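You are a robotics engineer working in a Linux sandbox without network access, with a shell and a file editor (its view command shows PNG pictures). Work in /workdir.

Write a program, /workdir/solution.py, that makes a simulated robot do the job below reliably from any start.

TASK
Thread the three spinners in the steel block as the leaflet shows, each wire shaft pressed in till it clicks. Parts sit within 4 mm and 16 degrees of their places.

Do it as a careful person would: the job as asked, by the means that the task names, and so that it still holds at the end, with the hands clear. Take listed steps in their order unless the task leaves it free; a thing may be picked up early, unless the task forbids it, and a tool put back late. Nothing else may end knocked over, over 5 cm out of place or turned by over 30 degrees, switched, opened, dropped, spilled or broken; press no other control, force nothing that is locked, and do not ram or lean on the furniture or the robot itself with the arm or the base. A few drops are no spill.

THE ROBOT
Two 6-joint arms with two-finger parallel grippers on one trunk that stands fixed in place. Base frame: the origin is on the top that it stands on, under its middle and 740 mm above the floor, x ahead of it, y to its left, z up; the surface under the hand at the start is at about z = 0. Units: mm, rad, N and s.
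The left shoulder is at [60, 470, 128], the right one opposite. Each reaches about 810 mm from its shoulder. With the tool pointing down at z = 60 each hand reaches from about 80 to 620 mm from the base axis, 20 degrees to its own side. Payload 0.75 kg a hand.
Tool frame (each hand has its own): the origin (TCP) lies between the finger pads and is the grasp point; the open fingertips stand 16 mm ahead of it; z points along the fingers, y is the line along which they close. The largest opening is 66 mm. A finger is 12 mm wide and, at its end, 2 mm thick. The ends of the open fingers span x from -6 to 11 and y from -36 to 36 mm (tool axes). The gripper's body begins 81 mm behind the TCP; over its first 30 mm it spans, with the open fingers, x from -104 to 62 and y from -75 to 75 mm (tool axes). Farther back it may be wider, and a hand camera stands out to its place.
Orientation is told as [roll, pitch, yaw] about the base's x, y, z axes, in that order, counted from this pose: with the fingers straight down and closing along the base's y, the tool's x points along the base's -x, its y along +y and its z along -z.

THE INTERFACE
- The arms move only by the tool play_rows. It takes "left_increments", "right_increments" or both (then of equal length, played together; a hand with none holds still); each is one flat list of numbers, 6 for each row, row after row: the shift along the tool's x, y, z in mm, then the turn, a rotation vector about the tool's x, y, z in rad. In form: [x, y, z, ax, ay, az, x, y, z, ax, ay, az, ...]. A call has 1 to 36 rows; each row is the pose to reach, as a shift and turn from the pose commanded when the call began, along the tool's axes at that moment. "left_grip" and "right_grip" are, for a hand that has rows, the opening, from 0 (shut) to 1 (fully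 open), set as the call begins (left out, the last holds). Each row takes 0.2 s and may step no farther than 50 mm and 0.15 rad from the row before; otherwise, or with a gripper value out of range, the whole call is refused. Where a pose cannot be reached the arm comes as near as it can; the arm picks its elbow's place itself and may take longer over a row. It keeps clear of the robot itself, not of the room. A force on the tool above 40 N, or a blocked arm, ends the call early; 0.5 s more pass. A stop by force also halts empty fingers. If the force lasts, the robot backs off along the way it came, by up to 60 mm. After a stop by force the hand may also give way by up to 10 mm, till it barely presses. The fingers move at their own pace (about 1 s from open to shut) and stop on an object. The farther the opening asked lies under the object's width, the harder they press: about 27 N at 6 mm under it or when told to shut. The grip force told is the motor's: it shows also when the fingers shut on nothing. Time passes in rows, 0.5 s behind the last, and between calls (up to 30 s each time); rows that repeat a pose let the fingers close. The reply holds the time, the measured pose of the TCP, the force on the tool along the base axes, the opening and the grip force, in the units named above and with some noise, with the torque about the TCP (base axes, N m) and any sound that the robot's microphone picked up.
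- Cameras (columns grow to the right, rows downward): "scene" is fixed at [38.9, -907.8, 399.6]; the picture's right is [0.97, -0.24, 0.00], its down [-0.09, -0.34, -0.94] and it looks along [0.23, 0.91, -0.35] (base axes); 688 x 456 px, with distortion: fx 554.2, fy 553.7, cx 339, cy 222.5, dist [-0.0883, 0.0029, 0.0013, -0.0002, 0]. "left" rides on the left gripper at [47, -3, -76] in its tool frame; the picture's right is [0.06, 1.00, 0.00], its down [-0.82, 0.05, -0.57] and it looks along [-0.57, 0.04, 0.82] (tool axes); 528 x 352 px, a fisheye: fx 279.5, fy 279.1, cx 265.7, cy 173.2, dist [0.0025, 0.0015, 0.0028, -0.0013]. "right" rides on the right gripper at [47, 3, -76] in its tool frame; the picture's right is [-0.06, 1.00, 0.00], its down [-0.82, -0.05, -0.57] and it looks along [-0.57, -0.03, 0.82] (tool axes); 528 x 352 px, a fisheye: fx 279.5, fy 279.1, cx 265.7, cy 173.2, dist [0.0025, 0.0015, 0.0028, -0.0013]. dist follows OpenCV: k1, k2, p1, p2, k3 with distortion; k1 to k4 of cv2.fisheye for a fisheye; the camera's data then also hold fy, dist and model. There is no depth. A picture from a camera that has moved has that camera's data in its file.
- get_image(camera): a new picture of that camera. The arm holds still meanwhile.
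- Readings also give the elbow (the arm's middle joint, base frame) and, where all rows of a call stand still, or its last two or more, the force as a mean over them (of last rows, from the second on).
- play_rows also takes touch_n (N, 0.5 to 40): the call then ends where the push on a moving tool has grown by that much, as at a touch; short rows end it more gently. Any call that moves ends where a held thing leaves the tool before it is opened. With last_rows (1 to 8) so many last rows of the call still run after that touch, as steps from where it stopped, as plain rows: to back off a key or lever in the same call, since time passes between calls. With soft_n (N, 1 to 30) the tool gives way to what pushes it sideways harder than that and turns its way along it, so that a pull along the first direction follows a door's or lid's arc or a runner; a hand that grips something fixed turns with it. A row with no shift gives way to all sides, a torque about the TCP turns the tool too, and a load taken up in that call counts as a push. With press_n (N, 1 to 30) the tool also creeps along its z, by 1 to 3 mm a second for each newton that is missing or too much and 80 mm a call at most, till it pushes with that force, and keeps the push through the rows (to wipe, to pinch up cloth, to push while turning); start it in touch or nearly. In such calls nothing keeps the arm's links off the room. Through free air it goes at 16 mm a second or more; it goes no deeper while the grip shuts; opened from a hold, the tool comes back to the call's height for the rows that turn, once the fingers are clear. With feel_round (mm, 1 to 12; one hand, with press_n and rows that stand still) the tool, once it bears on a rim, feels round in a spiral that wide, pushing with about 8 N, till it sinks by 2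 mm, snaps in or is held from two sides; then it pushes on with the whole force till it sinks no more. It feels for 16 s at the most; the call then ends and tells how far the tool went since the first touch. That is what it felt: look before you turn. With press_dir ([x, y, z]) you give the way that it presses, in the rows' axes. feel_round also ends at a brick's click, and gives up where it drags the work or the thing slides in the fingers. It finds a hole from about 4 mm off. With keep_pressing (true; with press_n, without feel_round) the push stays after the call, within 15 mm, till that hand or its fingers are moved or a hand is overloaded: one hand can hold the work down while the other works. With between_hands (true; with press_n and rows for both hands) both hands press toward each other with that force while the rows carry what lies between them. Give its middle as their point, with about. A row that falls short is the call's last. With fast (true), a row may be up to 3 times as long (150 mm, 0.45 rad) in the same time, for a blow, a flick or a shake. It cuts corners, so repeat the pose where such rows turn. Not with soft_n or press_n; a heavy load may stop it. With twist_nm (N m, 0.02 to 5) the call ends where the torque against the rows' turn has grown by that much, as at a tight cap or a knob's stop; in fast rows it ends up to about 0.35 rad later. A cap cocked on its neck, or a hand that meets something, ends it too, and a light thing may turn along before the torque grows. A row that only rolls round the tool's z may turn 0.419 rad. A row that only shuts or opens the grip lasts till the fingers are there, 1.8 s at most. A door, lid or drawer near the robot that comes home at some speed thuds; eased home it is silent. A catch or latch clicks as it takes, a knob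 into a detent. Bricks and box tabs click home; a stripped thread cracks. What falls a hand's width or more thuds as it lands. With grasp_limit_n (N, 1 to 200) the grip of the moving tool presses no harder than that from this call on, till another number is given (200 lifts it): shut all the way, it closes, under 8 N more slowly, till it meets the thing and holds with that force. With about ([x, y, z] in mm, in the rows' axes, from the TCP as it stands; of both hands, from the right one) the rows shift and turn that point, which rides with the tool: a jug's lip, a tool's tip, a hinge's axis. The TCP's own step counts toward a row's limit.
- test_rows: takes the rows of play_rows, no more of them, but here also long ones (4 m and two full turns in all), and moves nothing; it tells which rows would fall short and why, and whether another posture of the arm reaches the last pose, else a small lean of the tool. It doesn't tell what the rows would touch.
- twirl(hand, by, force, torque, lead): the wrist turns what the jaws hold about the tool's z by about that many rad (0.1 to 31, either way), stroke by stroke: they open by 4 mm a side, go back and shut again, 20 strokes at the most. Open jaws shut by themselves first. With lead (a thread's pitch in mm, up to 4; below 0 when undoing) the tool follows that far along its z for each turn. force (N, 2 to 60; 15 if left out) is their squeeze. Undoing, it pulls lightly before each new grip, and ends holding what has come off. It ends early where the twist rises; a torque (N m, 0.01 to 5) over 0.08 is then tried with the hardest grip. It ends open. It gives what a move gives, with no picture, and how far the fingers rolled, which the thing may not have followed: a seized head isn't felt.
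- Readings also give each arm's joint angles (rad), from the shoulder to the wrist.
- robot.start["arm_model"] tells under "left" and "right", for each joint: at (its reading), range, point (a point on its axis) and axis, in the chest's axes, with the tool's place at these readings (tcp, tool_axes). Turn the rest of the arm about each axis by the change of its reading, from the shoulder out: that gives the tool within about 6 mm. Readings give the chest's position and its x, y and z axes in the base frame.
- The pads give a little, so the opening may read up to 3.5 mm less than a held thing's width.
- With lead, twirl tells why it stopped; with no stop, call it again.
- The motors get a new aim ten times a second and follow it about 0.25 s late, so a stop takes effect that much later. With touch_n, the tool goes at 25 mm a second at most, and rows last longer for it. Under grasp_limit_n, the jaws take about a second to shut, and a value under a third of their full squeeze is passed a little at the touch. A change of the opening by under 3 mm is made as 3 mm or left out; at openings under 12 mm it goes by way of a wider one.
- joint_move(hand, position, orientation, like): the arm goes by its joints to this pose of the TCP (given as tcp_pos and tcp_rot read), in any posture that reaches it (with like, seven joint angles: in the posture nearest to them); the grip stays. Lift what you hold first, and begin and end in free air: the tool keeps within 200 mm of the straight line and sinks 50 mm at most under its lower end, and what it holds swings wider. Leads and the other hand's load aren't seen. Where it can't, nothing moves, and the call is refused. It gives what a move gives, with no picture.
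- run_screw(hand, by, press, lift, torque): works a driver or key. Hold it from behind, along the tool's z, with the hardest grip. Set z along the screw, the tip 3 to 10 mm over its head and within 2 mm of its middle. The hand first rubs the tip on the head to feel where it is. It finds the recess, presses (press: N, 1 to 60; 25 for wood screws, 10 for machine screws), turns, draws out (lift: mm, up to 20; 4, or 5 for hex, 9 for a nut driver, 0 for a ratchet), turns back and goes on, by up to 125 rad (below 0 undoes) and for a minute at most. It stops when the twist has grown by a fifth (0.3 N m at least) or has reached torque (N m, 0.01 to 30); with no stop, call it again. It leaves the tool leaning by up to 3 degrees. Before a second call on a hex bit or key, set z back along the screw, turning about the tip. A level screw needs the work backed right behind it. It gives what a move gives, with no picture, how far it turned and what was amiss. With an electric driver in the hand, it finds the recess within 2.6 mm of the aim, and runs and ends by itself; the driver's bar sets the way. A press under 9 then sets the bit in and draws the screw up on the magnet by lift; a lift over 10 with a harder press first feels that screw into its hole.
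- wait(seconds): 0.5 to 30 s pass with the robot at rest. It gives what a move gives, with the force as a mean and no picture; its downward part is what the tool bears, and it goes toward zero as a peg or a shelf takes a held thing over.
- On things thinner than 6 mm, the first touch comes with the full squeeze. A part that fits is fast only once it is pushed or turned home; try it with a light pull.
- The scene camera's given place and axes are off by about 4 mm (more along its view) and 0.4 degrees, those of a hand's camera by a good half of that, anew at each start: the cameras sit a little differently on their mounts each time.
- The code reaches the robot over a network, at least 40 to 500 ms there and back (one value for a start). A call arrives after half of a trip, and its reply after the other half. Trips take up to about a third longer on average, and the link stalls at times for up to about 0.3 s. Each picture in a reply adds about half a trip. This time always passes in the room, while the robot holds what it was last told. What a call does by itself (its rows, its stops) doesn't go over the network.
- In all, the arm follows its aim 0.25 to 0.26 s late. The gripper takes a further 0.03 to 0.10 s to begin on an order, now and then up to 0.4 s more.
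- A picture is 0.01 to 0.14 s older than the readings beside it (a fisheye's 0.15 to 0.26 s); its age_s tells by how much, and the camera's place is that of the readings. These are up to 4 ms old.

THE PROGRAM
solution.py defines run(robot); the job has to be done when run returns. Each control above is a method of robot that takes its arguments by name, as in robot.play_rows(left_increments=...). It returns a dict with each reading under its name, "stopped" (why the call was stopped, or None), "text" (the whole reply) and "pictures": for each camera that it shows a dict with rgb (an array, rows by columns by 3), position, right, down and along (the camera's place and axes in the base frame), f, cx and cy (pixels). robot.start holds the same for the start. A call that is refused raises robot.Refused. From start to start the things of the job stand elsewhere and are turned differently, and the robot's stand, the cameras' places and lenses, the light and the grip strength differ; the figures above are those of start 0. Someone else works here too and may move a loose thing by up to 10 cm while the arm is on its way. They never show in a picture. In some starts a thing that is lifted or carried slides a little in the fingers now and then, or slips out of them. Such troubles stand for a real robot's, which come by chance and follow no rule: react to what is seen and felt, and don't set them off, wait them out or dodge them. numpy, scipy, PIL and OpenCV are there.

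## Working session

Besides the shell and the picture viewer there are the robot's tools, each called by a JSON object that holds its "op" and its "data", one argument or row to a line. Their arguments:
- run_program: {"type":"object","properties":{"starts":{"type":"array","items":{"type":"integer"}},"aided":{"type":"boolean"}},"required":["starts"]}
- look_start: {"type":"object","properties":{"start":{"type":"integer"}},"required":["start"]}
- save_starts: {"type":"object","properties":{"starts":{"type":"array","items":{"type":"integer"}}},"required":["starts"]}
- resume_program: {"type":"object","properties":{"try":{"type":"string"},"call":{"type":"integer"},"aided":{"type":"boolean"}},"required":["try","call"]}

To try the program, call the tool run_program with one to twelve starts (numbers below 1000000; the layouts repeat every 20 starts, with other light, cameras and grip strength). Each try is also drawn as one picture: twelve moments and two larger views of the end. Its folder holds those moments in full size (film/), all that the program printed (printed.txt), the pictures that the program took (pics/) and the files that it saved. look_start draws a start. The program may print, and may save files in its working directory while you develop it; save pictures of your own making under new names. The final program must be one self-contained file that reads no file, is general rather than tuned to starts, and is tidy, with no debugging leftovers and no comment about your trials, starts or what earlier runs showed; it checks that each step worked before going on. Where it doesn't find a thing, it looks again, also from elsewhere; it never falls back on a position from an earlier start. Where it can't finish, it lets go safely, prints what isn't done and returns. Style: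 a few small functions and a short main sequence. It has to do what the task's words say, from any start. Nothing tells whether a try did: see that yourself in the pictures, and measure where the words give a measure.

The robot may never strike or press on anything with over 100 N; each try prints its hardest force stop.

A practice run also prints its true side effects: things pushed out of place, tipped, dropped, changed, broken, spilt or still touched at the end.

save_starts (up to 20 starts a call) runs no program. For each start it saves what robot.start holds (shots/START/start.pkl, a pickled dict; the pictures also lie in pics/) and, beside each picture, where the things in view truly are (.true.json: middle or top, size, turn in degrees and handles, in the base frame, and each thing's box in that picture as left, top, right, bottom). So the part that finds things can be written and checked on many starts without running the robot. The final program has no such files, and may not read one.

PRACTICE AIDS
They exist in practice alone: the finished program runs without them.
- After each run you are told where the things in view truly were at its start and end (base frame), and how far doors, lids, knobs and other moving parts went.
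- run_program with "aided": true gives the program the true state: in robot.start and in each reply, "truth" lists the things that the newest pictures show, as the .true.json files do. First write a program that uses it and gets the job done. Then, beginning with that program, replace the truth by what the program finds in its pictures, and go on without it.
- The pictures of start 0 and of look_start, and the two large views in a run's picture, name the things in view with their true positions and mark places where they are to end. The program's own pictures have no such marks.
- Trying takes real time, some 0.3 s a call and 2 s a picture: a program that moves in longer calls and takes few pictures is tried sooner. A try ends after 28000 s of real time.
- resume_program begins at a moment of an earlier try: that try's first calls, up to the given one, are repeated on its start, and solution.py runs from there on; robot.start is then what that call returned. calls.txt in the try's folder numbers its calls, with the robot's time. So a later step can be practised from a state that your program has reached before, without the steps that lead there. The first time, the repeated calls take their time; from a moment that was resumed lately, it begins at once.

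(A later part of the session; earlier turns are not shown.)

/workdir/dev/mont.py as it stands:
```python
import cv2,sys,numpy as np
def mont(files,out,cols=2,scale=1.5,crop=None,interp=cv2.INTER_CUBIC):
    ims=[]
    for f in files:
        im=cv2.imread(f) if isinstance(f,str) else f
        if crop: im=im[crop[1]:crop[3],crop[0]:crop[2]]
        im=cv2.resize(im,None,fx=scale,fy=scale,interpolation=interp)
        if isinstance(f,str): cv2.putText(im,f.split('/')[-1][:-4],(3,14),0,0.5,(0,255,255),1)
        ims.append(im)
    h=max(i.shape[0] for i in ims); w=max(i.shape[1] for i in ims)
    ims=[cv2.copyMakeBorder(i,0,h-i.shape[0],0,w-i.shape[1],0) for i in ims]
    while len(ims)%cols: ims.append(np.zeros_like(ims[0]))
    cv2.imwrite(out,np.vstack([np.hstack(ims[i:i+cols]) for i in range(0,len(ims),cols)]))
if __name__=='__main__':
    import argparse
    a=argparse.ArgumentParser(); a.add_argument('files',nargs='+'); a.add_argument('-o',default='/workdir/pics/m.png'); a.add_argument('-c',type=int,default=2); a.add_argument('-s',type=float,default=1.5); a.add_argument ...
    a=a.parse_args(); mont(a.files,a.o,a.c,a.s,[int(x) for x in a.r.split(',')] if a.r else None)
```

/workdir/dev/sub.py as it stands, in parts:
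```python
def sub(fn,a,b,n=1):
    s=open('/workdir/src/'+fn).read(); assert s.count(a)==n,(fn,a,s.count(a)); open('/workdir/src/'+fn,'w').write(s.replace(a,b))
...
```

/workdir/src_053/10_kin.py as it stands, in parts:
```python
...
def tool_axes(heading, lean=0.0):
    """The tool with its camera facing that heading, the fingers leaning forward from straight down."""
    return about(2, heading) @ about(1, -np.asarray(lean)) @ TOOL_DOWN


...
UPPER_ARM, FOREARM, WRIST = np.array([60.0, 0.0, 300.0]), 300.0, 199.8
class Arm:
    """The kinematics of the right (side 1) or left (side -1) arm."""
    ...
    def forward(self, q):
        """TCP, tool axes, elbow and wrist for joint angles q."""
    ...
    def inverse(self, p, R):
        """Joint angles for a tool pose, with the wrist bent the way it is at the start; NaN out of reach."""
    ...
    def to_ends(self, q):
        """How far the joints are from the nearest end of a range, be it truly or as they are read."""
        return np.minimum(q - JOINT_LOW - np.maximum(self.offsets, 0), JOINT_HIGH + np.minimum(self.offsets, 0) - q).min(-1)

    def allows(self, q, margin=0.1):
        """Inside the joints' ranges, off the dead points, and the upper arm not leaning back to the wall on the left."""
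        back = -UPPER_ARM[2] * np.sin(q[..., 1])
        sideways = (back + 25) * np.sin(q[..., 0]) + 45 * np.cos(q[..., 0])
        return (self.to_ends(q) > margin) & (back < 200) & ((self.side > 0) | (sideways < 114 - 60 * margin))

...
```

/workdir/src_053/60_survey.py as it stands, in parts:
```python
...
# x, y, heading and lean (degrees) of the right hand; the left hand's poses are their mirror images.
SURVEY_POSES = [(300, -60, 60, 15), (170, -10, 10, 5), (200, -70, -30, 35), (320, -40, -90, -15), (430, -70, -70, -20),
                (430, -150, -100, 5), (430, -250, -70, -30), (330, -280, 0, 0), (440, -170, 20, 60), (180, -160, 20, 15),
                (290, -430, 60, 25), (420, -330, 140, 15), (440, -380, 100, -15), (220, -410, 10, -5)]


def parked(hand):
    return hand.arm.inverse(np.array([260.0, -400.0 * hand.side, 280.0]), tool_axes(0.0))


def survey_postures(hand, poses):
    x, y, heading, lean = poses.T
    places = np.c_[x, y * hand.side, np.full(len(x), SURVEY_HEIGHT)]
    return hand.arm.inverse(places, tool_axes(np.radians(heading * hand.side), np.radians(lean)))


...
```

{"op": "run_program", "data": {
  "starts": [198,191,188],
  "aided": true
}}

```text
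start 198: the program crashed; ended at 28 s after 12 calls; force stops 0; side effects: none; picture: runs/054_start198/film.png
truly, at the start (base frame, mm): steel threading block middle [365.0, -14.0, 11.0], turned -115.0 degrees; spinner skirt middle [332.0, 307.0, 36.0], turned -66.0 degrees; brass bullet weight middle [219.0, 193.0, 25.0], turned -171.0 degrees; spinner bead middle [256.0, -342.0, 26.0], turned -96.0 degrees; spinner bead middle [266.0, -250.0, 26.0], turned -96.0 degrees; spinner blade middle [460.0, -438.0, 8.0], turned 120.0 degrees; spinner bead middle [315.0, -279.0, 26.0], turned -96.0 degrees; spinner skirt middle [248.0, 281.0, 36.0], turned -14.0 degrees; brass bullet weight middle [256.0, 165.0, 7.0], turned -11.0 degrees; spinner bead middle [311.0, -324.0, 26.0], turned -96.0 degrees; spinner blade middle [327.0, -375.0, 12.0], turned -166.0 degrees; spinner bead middle [271.0, -204.0, 26.0], turned -96.0 degrees; spinner skirt middle [341.0, 165.0, 36.0], turned -26.0 degrees; brass bullet weight middle [391.0, 157.0, 25.0], turned -158.0 degrees; spinner bead middle [320.0, -233.0, 26.0], turned -96.0 degrees; spinner blade middle [345.0, -184.0, 12.0], turned 24.0 degrees
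truly, at the end (base frame, mm): steel threading block middle [365.0, -14.0, 11.0], turned -115.0 degrees; spinner skirt middle [332.0, 307.0, 36.0], turned -66.0 degrees; brass bullet weight middle [219.0, 193.0, 25.0], turned -171.0 degrees; spinner bead middle [256.0, -342.0, 26.0], turned -96.0 degrees; spinner bead middle [266.0, -250.0, 26.0], turned -96.0 degrees; spinner blade middle [460.0, -438.0, 8.0], turned 120.0 degrees; spinner bead middle [315.0, -279.0, 26.0], turned -96.0 degrees; spinner skirt middle [248.0, 281.0, 36.0], turned -14.0 degrees; brass bullet weight middle [256.0, 165.0, 7.0], turned -11.0 degrees; spinner bead middle [311.0, -324.0, 26.0], turned -96.0 degrees; spinner blade middle [327.0, -375.0, 12.0], turned -166.0 degrees; spinner bead middle [271.0, -204.0, 26.0], turned -96.0 degrees; spinner skirt middle [341.0, 165.0, 36.0], turned -26.0 degrees; brass bullet weight middle [391.0, 157.0, 25.0], turned -158.0 degrees; spinner bead middle [320.0, -233.0, 26.0], turned -96.0 degrees; spinner blade middle [345.0, -184.0, 12.0], turned 24.0 degrees
Traceback (most recent call last):
  File "solution.py", line 2320, in run
    left.swing([np.radians([waist, lift, 85 - lift, 0, 85, 0])], 12)
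    ~~~~~~~~~~^^^^^^^^^^^^^^^^^^^^^^^^^^^^^^^^^^^^^^^^^^^^^^^^^^^^^^
  File "solution.py", line 374, in swing
    self.follow(np.array([np.interp(share / share[-1] * rows[-1], rows, q) for q in dense.T]).T)
    ~~~~~~~~~~~^^^^^^^^^^^^^^^^^^^^^^^^^^^^^^^^^^^^^^^^^^^^^^^^^^^^^^^^^^^^^^^^^^^^^^^^^^^^^^^^^
  File "solution.py", line 355, in follow
    self.send([np.where(abs(first) > 8e-4, taken_up, self.aim)] + aims + [aim] * hold, **options)
    ~~~~~~~~~^^^^^^^^^^^^^^^^^^^^^^^^^^^^^^^^^^^^^^^^^^^^^^^^^^^^^^^^^^^^^^^^^^^^^^^^^^^^^^^^^^^^
  File "solution.py", line 323, in send
    self.play(part, **options)
    ~~~~~~~~~^^^^^^^^^^^^^^^^^
  File "solution.py", line 340, in play
    raise Stopped(why)
<run_path>.Stopped: stopped in row 4 (left hand): the arm was blocked (upper arm on something outside); the commanded pose is now the measured one

start 191: the program ran to its end; ended at 92 s after 37 calls; force stops 0; side effects: none; picture: runs/054_start191/film.png
truly, at the start (base frame, mm): steel threading block middle [259.0, -56.0, 11.0], turned -155.0 degrees; spinner skirt middle [135.0, 120.0, 12.0], turned 119.0 degrees; brass bullet weight middle [283.0, 147.0, 13.0], turned 64.0 degrees; spinner bead middle [254.0, -336.0, 26.0], turned -91.0 degrees; spinner bead middle [255.0, -244.0, 26.0], turned -91.0 degrees; spinner blade middle [360.0, -348.0, 17.0], turned 11.0 degrees; spinner bead middle [307.0, -267.0, 26.0], turned -91.0 degrees; spinner skirt middle [346.0, 202.0, 36.0], turned 14.0 degrees; brass bullet weight middle [243.0, 211.0, 25.0], turned -18.0 degrees; spinner bead middle [306.0, -313.0, 26.0], turned -91.0 degrees; spinner blade middle [246.0, -403.0, 5.0], turned -4.0 degrees; spinner bead middle [256.0, -198.0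, 26.0], turned -91.0 degrees; spinner skirt middle [406.0, 435.0, 12.0], turned -178.0 degrees; brass bullet weight middle [249.0, 285.0, 25.0], turned -57.0 degrees; spinner bead middle [308.0, -221.0, 26.0], turned -91.0 degrees; spinner blade middle [348.0, -212.0, 17.0], turned 170.0 degrees
truly, at the end (base frame, mm): steel threading block middle [259.0, -56.0, 11.0], turned -155.0 degrees; spinner skirt middle [135.0, 120.0, 12.0], turned 119.0 degrees; brass bullet weight middle [283.0, 147.0, 13.0], turned 64.0 degrees; spinner bead middle [254.0, -336.0, 26.0], turned -91.0 degrees; spinner bead middle [255.0, -244.0, 26.0], turned -91.0 degrees; spinner blade middle [360.0, -348.0, 17.0], turned 11.0 degrees; spinner bead middle [307.0, -267.0, 26.0], turned -91.0 degrees; spinner skirt middle [346.0, 202.0, 36.0], turned 14.0 degrees; brass bullet weight middle [243.0, 211.0, 25.0], turned -18.0 degrees; spinner bead middle [306.0, -313.0, 26.0], turned -91.0 degrees; spinner blade middle [246.0, -403.0, 5.0], turned -4.0 degrees; spinner bead middle [256.0, -198.0, 26.0], turned -91.0 degrees; spinner skirt middle [406.0, 435.0, 12.0], turned -178.0 degrees; brass bullet weight middle [249.0, 285.0, 25.0], turned -57.0 degrees; spinner bead middle [308.0, -221.0, 26.0], turned -91.0 degrees; spinner blade middle [348.0, -212.0, 17.0], turned 170.0 degrees
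lean at [ 23.1 -32.1] sideways 114 ['the left upper arm leant on something, up to 27 N']
free -17 76
lean at [ 34.8 -24.1] sideways 121 ['the left upper arm leant on something, up to 21 N']

start 188: the program ran to its end; ended at 85 s after 40 calls; force stops 0; side effects: none; picture: runs/054_start188/film.png
truly, at the start (base frame, mm): steel threading block middle [317.0, 50.0, 11.0], turned 13.0 degrees; spinner skirt middle [205.0, 333.0, 36.0], turned 21.0 degrees; brass bullet weight middle [225.0, 208.0, 25.0], turned 143.0 degrees; spinner bead middle [186.0, -357.0, 26.0], turned -67.0 degrees; spinner bead middle [150.0, -273.0, 26.0], turned -67.0 degrees; spinner blade middle [175.0, -112.0, 5.0], turned -133.0 degrees; spinner bead middle [207.0, -274.0, 26.0], turned -67.0 degrees; spinner skirt middle [276.0, 160.0, 36.0], turned -80.0 degrees; brass bullet weight middle [347.0, 198.0, 25.0], turned 102.0 degrees; spinner bead middle [225.0, -316.0, 26.0], turned -67.0 degrees; spinner blade middle [403.0, -327.0, 8.0], turned -34.0 degrees; spinner bead middle [133.0, -230.0, 26.0], turned -67.0 degrees; spinner skirt middle [288.0, 332.0, 36.0], turned -12.0 degrees; brass bullet weight middle [376.0, 131.0, 7.0], turned 6.0 degrees; spinner bead middle [190.0, -231.0, 26.0], turned -67.0 degrees; spinner blade middle [241.0, -131.0, 9.0], turned -136.0 degrees
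truly, at the end (base frame, mm): steel threading block middle [317.0, 50.0, 11.0], turned 13.0 degrees; spinner skirt middle [205.0, 333.0, 36.0], turned 21.0 degrees; brass bullet weight middle [225.0, 208.0, 25.0], turned 143.0 degrees; spinner bead middle [150.0, -273.0, 26.0], turned -67.0 degrees; spinner blade middle [175.0, -112.0, 5.0], turned -133.0 degrees; spinner bead middle [207.0, -274.0, 26.0], turned -67.0 degrees; spinner skirt middle [276.0, 160.0, 36.0], turned -80.0 degrees; brass bullet weight middle [347.0, 198.0, 25.0], turned 102.0 degrees; spinner bead middle [225.0, -316.0, 26.0], turned -67.0 degrees; spinner blade middle [403.0, -327.0, 8.0], turned -34.0 degrees; spinner bead middle [133.0, -230.0, 26.0], turned -67.0 degrees; spinner skirt middle [288.0, 332.0, 36.0], turned -12.0 degrees; brass bullet weight middle [376.0, 131.0, 7.0], turned 6.0 degrees; spinner bead middle [190.0, -231.0, 26.0], turned -67.0 degrees; spinner blade middle [241.0, -131.0, 9.0], turned -136.0 degrees; spinner bead middle [168.0, -315.0, 26.0], turned -67.0 degrees
lean at [ 24.0 -32.3] sideways 116 ['the left upper arm leant on something, up to 6 N']
free -17 76
lean at [ 41.3 -24.0] sideways 131 ['the left upper arm leant on something, up to 31 N']
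```

```bash
cd /workdir && ls runs/054_start198/pics runs/054_start191/pics; cat runs/054_start198/calls.txt; python3 - <<'E'
import cv2,glob,numpy as np
f=[sorted(glob.glob(f'/workdir/runs/054_start{n}/pics/*right.png'))[k] for n,k in ((198,-1),(191,-2))]+[sorted(glob.glob(f'/workdir/runs/054_start{n}/film/*.png'))[-1] for n in (198,191)]
ims=[cv2.resize(cv2.imread(x),(660,440)) for x in f]
cv2.imwrite('/workdir/pics/s18.png',np.vstack([np.hstack(ims[:2]),np.hstack(ims[2:])]))
E
```

```text
runs/054_start191/pics:
000_left.json
000_left.png
000_right.json
000_right.png
000_scene.json
000_scene.png
008_right.json
008_right.png
018_right.json
018_right.png
049_right.json
049_right.png

runs/054_start198/pics:
000_left.json
000_left.png
000_right.json
000_right.png
000_scene.json
000_scene.png
008_right.json
008_right.png
1 0.9 s joint_move
2 2.0 s joint_move
3 6.1 s play_rows
4 9.2 s play_rows
5 14.9 s play_rows
6 15.3 s get_image
7 18.3 s play_rows
8 20.4 s play_rows
9 22.4 s play_rows
10 24.5 s play_rows
11 26.6 s play_rows
12 28.2 s play_rows
```

View /workdir/pics/s18.png

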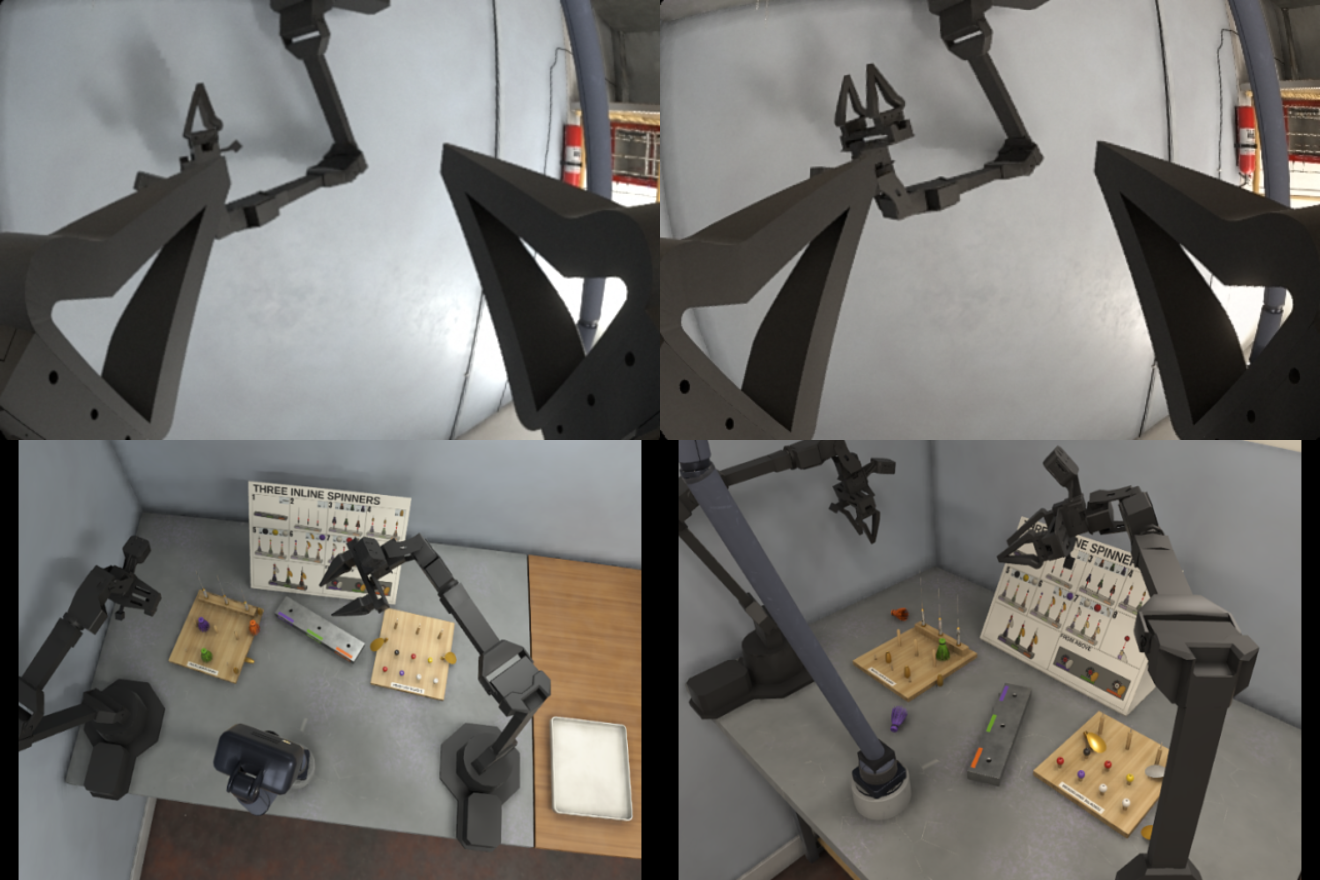

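```bash
cd /workdir/dev && export OPENBLAS_NUM_THREADS=1 && cat sub.py && python3 - <<'E'
from lib import *
np.set_printoptions(precision=1,suppress=True)
a=Arm(-1)
def side(q): return (5-330*np.sin(q[...,1]))*np.sin(q[...,0])+56*np.cos(q[...,0])
class H: side=-1; arm=a
P=np.array(SURVEY_POSES+[(240,-430,10,-15),(235,-425,10,-15),(240,-420,10,-12)],float)
q=survey_postures(H,P)
for p,x in zip(P,q): print(p,np.degrees(x),side(x).round())
for p in ((260,400,280),(280,410,280),(290,400,280),(280,420,280),(270,430,280)):
    x=a.inverse(np.array(p,float),tool_axes(0.)); print(p,np.degrees(x),side(x).round(),a.forward(x)[2:])
for w,l in ((20.5,-32.2),(22.5,-32.1),(34.5,-24.1),(25,-32.3),(42,-24),(76,-17)): print(w,l,side(np.radians([w,l])))
E
```

```text
def sub(fn,a,b,n=1):
    s=open('/workdir/src/'+fn).read(); assert s.count(a)==n,(fn,a,s.count(a)); open('/workdir/src/'+fn,'w').write(s.replace(a,b))
def fun(fn,name,text):
    """replace a top-level function"""
    import re
    s=open('/workdir/src/'+fn).read(); m=re.search(r'^def %s\(.*?(?=^\n\n\S|\Z)'%name,s,re.S|re.M); assert m,name
    open('/workdir/src/'+fn,'w').write(s[:m.start()]+text.lstrip('\n')+s[m.end():])
[300. -60.  60.  15.] [59.6 12.7 72.4  0.1 79.9 -0.4] -30.0
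[170. -10.  10.   5.] [78.5 22.9 56.  -4.7 99.3 67.7] -110.0
[200. -70. -30.  35.] [ 84.9  20.1  67.1 -32.8 106.3 109.3] -103.0
[320. -40. -90. -15.] [  55.5   20.8   60.4    8.4   86.4  145.9] -61.0
[430. -70. -70. -20.] [  40.5   39.3   30.1   19.2  102.6  116. ] -90.0
[ 430. -150. -100.    5.] [ 42.1  34.4  36.6  -3.3 112.9 140.9] -80.0
[ 430. -250.  -70.  -30.] [ 17.3  12.5  76.5  30.   92.2  88.2] 34.0
[ 330. -280.    0.    0.] [35.1 -5.6 94.2 -0.  91.4 35.1] 67.0
[ 440. -170.   20.   60.] [ 47.9  -4.  111.8 -59.1  28.2  70.7] 58.0
[ 180. -160.   20.   15.] [ 76.3 -11.1 101.3 -12.6  81.6  57.2] 80.0
[ 290. -430.   60.   25.] [-10.  -32.2 120.8  23.6  83.  -71.2] 24.0
[ 420. -330.  140.   15.] [  15.    10.6   75.3   12.5  102.5 -123.2] 40.0
[ 440. -380.  100.  -15.] [ 20.8   7.2  79.9 -14.8  95.5 -80.3] 39.0
[ 220. -410.   10.   -5.] [ 19.6 -32.6 117.6   0.8  99.9   9.7] 114.0
[ 240. -430.   10.  -15.] [ 12.  -23.4 112.3   0.5 106.1   2.1] 83.0
[ 235. -425.   10.  -15.] [ 13.4 -24.1 112.8   0.9 106.2   3.6] 87.0
[ 240. -420.   10.  -12.] [ 14.5 -24.9 112.9   1.  103.9   4.7] 90.0
(260, 400, 280) [ 19.3 -27.  106.   -0.  101.   19.3] 104.0 (array([-18. , 497.3, 422.6]), array([ 260. ,  400. ,  479.8]))
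(280, 410, 280) [ 15.3 -24.  103.8  -0.  100.2  15.3] 91.0 (array([ -4.8, 487.7, 426.5]), array([ 280. ,  410. ,  479.8]))
(290, 400, 280) [ 16.9 -21.7 101.9  -0.   99.8  16.9] 91.0 (array([   7.2,  486.1,  428.9]), array([ 290. ,  400. ,  479.8]))
(280, 420, 280) [ 12.8 -24.4 104.1  -0.  100.3  12.8] 86.0 (array([ -7.8, 485.4, 425.9]), array([ 280. ,  420. ,  479.8]))
(270, 430, 280) [ 10.8 -26.6 105.7  -0.  100.9  10.8] 84.0 (array([-19.4, 485.1, 423.1]), array([ 270. ,  430. ,  479.8]))
20.5 -32.2 115.78835721295663
22.5 -32.1 120.75862366254881
34.5 -24.1 125.30580117797062
25 -32.3 127.38925753129769
42 -24 134.77454233972168
76 -17 112.01581992520606
```

```bash
cd /workdir/dev && export OPENBLAS_NUM_THREADS=1 && python3 - <<'E'
from sub import *
sub('10_kin.py','''        """Inside the joints' ranges, off the dead points, and the upper arm not leaning back to the wall on the left."""
        back = -UPPER_ARM[2] * np.sin(q[..., 1])
        sideways = (back + 25) * np.sin(q[..., 0]) + 45 * np.cos(q[..., 0])
        return (self.to_ends(q) > margin) & (back < 200) & ((self.side > 0) | (sideways < 114 - 60 * margin))''',
'''        """Inside the joints' ranges, and the upper arm not leaning far back, least of all to the wall on the left."""
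        back = 5 - 330 * np.sin(q[..., 1])
        sideways = back * np.sin(q[..., 0]) + 56 * np.cos(q[..., 0])
        return (self.to_ends(q) > margin) & (back < 225) & ((self.side > 0) | (sideways < 108 - 50 * margin))''')
sub('60_survey.py','''SURVEY_POSES = [(300, -60, 60, 15), (170, -10, 10, 5), (200, -70, -30, 35), (320, -40, -90, -15), (430, -70, -70, -20),
                (430, -150, -100, 5), (430, -250, -70, -30), (330, -280, 0, 0), (440, -170, 20, 60), (180, -160, 20, 15),
                (290, -430, 60, 25), (420, -330, 140, 15), (440, -380, 100, -15), (220, -410, 10, -5)]''',
'''SURVEY_POSES = [(300, -60, 60, 15), (170, -10, 10, 5), (200, -70, -30, 35), (320, -40, -90, -15), (430, -70, -70, -20),
                (430, -150, -100, 5), (430, -250, -70, -30), (330, -280, 0, 0), (440, -170, 20, 60),
                (180, -160, 20, 15), (290, -430, 60, 25), (420, -330, 140, 15), (440, -380, 100, -15),
                (235, -425, 10, -14)]''')
sub('60_survey.py','[260.0, -400.0 * hand.side, 280.0]','[275.0, -420.0 * hand.side, 280.0]')
E
cat dry.py; sed -n 1,200p lib.py | tail -60
```

```text
"""kinematic dry run of the whole job on surveyed layouts: python3 dry.py 0 1 2 (log in /tmp/dry/log.txt)"""
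import os; os.environ['OPENBLAS_NUM_THREADS']='1'
import sys,os,pickle,time,traceback,numpy as np
os.makedirs('/tmp/dry%s'%sys.argv[1],exist_ok=True); os.chdir('/tmp/dry%s'%sys.argv[1])
sys.path.insert(0,'/workdir/dev')
import lib, fake
S=fake.S
def ffit(g,views,*a,**k):
    s=S['Sighting'](g.shape,g.p,g.R); s.match=s.score=.5; s.spread=np.full(6,.1); return s
S['fit']=ffit; S['best_fit']=lambda gs,views,**k: ffit(gs[len(gs)//2-1 if len(gs)==10 and gs[-1] is None else 0],views)
S['View'].balanced=lambda s:None; S['View'].without=lambda s,h,m=0:s; S['has_come_along']=lambda *a:False; S['identify']=lambda sh,p,v:None; S['View'].uncovered=lambda s:None
S['Hand'].learn_lag=lambda *a:None; S['find_line']=lambda *a:(np.zeros(3),2); S['is_caught']=lambda h:True
_c=S['close_on']
def close_on(b,g): g.hand.robot.width=g.site.width-1; return _c(b,g)
S['close_on']=close_on
def press(h,l): h.clicked=True
S['Hand'].bear_down=press
CUR=[None]*4; _a=S['add_part']; TRUE={}
def add_part(b,c,sh): CUR[:]='%s@%s'%(sh,c),c,sh,len(b.stacks[c]); TRUE.pop(c,0) if sh.kind=='blade' else 0; _a(b,c,sh)
S['add_part']=add_part
_l=S['let_go']; LAST=[None]
def let_go(h,away): LAST[0]=h.held.from_frame(*h.pose); _l(h,away)
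S['let_go']=let_go
_o=S['on_station']
def on_station(b,h,c,sh,seat,*a,**k):
    s=_o(b,h,c,sh,seat,*a,**k)
    if sh.kind=='blade' and LAST[0].shape is sh: s.R=S['about'](2,LAST[0].heading)
    LAST[0]=S['Sighting'](S['WIRE'],s.p,s.R)
    return s
S['on_station']=on_station
class R2(fake.Robot):
    def play_rows(s,**k):
        for n in s.q:
            if k.get(n+'_grip')==0: k[n+'_grip']=s.width/66
        return super().play_rows(**k)
for s in map(int,sys.argv[1:]):
    ob,D=lib.offline_bench(s); st=S['state_of']
    r=R2({h.name:lib.parked(h)-h.errors[:6] for h in ob.hands}); hands=S['Hand'](r,'left'),S['Hand'](r,'right'); b=S['Bench'](hands)
    for h,o in zip(ob.hands,hands): h.lag=np.zeros((2,6)); h.aim=o.q; h.lens=o.lens
    S['restore'](b,st(ob)); t=time.time(); S['note']('######## layout',s); out=[]
    for h in hands: h.mounts=[np.median(h.mounts,0)]*2000
    def retries(b,action):
        try: action(False)
        except S['Stopped'] as e:
            tb=traceback.extract_tb(e.__traceback__); out.append('%s: %s %s'%(CUR[0],e,[f.name for f in tb[2:]])); S['note'](traceback.format_exc())
            colour,sh,k=CUR[1:]
            if len(b.stacks[colour])<=k:
                if not any(h.held for h in hands) and sum(x.shape is sh for x in b.loose+b.threaded())==sum(x is sh for st_ in S['STEPS'] for x in st_.values()): b.loose.remove([x for x in b.loose if x.shape is sh][0])
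                b.stacks[colour].append(S['Sighting'](sh,S['seat_of'](b,colour),S['about'](2,-S['heading_error'](b,0.))))
            for h in hands: h.held=None; r.q[h.name]=S['parked'](h)-h.errors[:6]
            for h in hands: h.read(r.reply()); h.aim=h.q
    S['with_retries']=retries; S['TURNS'].clear()
    S['thread_spinners'](b)
    print(s,'%.0fs calls %d pics %d t %.0f'%(time.time()-t,r.calls,r.pics,r.t),*out,sep='\n   ' if out else ' ',flush=True)
def load2(run):
    D=pickle.load(open(f'/workdir/runs/{run}/D.pkl','rb')); files=[f for f in sorted(glob.glob(f'/workdir/runs/{run}/pics/*.png'),key=lambda f:int(os.path.basename(f).split('_')[0])) if not os.path.basename(f).startswith('000_')]
    files=files[len(files)-len(D['shots']):]; H={}
    for s,d in D['last']['hands'].items():
        h=H[s]=FakeHand(s,PIC0); h.errors,h.mounts,h.grey=d['errors'],d['mounts'],d['grey']; h.lens.__dict__.update(d['lens']); h.arm.__dict__.update(d['arm']); h.arm.offsets=h.errors[:6]
    def view(n,pose=None):
        d=D['shots'][n]; v=View.__new__(View); v.__dict__.update(d); v.hand=H[d['side']]; v.lens=v.hand.lens; v.even=v.clear=None; v.rgb=cv2.imread(files[n])[...,::-1]; v.number=n; v.locate(); v.uncovered()
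        if pose: v.p,v.R,v.tool_p,v.tool_R=pose
        return v
    def fitted(k):
        f=D['fits'][k]; kind,colour=f['shape'].split()
        shape=Shape('hole',colour,marks(colour,STATIONS[colour])) if kind=='hole' else Shape('tip',colour,[Piece(f['points'],'steel',30)]) if kind=='tip' else SHAPES[colour+' '+kind]
        s=Sighting(shape,f['p'],f['R']); s.score=f['score']; return s,[view(v[0],v[1:]) for v in f['views']]
    D['view'],D['fitted'],D['H']=view,fitted,H
    return D
def bench_of(D,S=None,t=None):
    S=S or D['last']; H=D['H']; b=Bench((H[-1],H[1])); SH=dict(SHAPES); SH.update({str(BOARD):BOARD,str(BLOCK):BLOCK}); g=lambda x:Sighting(SH.get(x[0],BLOCK),x[1],x[2])
    b.stacks={c:[g(x) for x in s] for c,s in S['stacks'].items()}; b.loose=[g(x) for x in S['loose']]; b.boards={s:g(x) for s,x in S['boards'].items()}; b.block=g(S['block']); b.leaflet=Slab(**S['leaflet'])
    for s,h in H.items():
        l=[l for l in D['log'] if l['side']==s and l['t']<=(t or S['t'])+.01][-1]; h.joints=l['q']+h.errors[:6]; h.opening=l['op']; h.held=None; h.pose=h.arm.forward(h.joints)[:2]
    return b
def note(*a,**k): print(*a)
def truth_of(s):
    T={}
    for f in glob.glob(f'/workdir/shots/{s%20}/pics/*.true.json'):
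        d=json.load(open(f)); d=d if isinstance(d,list) else d.get('things',d)
        for t in d:
            if 'centre' in t: T[tuple(t['centre'])]=t
    return list(T.values())
def resurvey(run):
    """the first survey of a run, with the present code"""
    D=load2(run); b=bench_of(D,D['points'][0]); b.loose=[]; b.block=None; b.stacks={c:[] for c in STATIONS}
    b.take_stock([D['view'](n) for n in range(28)]); return b,D
RUN_OF={12:'034_start132',13:'032_start13',14:'034_start134',15:'034_start135',16:'034_start136',17:'032_start17',18:'034_start138',19:'034_start139',2:'034_start122',4:'034_start124',10:'034_start130'}
def any_bench(s):
    """bench of layout s at the start, hands parked"""
    if s in RUN_OF:
        D=load2(RUN_OF[s]); b=bench_of(D,D['points'][0])
    else: b,D=offline_bench(s)
    for h in b.hands: h.joints=parked(h); h.opening=66; h.held=None; h.pose=h.arm.forward(h.joints)[:2]
    return b,D
def fake_stacks(b,nsteps):
    """books the first steps as done"""
    for step in STEPS[:nsteps]:
        for c,sh in step.items():
            if len(b.stacks[c])<=STEPS.index(step):
                own=[x for x in b.loose if x.shape is sh]
                if own and sh.kind!='blade': b.loose.remove(own[0])
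                b.stacks[c].append(Sighting(sh,seat_of(b,c),about(2,-heading_error(b,0.))))
def top_view(b,centre,mm=200,px=400,extra=()):
    im=np.full((px,px,3),255,np.uint8); f=lambda P:np.c_[px/2-(P[:,1]-centre[1])*px/mm,px/2-(P[:,0]-centre[0])*px/mm].astype(np.int32)
    for x,col in [(x,(150,200,230)) for x in b.boards.values()]+[(b.block,(160,160,160))]: cv2.fillConvexPoly(im,cv2.convexHull(f(x.at(x.shape.pieces[0].points))),col)
    g=grid(np.arange(-mm/2,mm/2,mm/px*2)+centre[0],np.arange(-mm/2,mm/2,mm/px*2)+centre[1],3); 
    for u in f(g[b.leaflet.gap(g)<0]): cv2.circle(im,tuple(map(int,u)),1,(200,200,120),-1)
    for side,bd in b.boards.items():
        for x,y,t in PEGS[side]: cv2.circle(im,tuple(map(int,f(bd.at([(x,y,0)]))[0])),int(3.5*px/mm),(0,0,0) if t>50 else (90,90,90),-1)
    for x in list(b.loose)+list(extra):
        for k,pc in enumerate(x.shape.pieces):
            if pc.hull: cv2.polylines(im,[cv2.convexHull(f(x.at(pc.points)))],True,(0,0,255) if x in extra else (200,0,0) if x.shape.kind=='blade' else (0,120,0),1)
    return im
```

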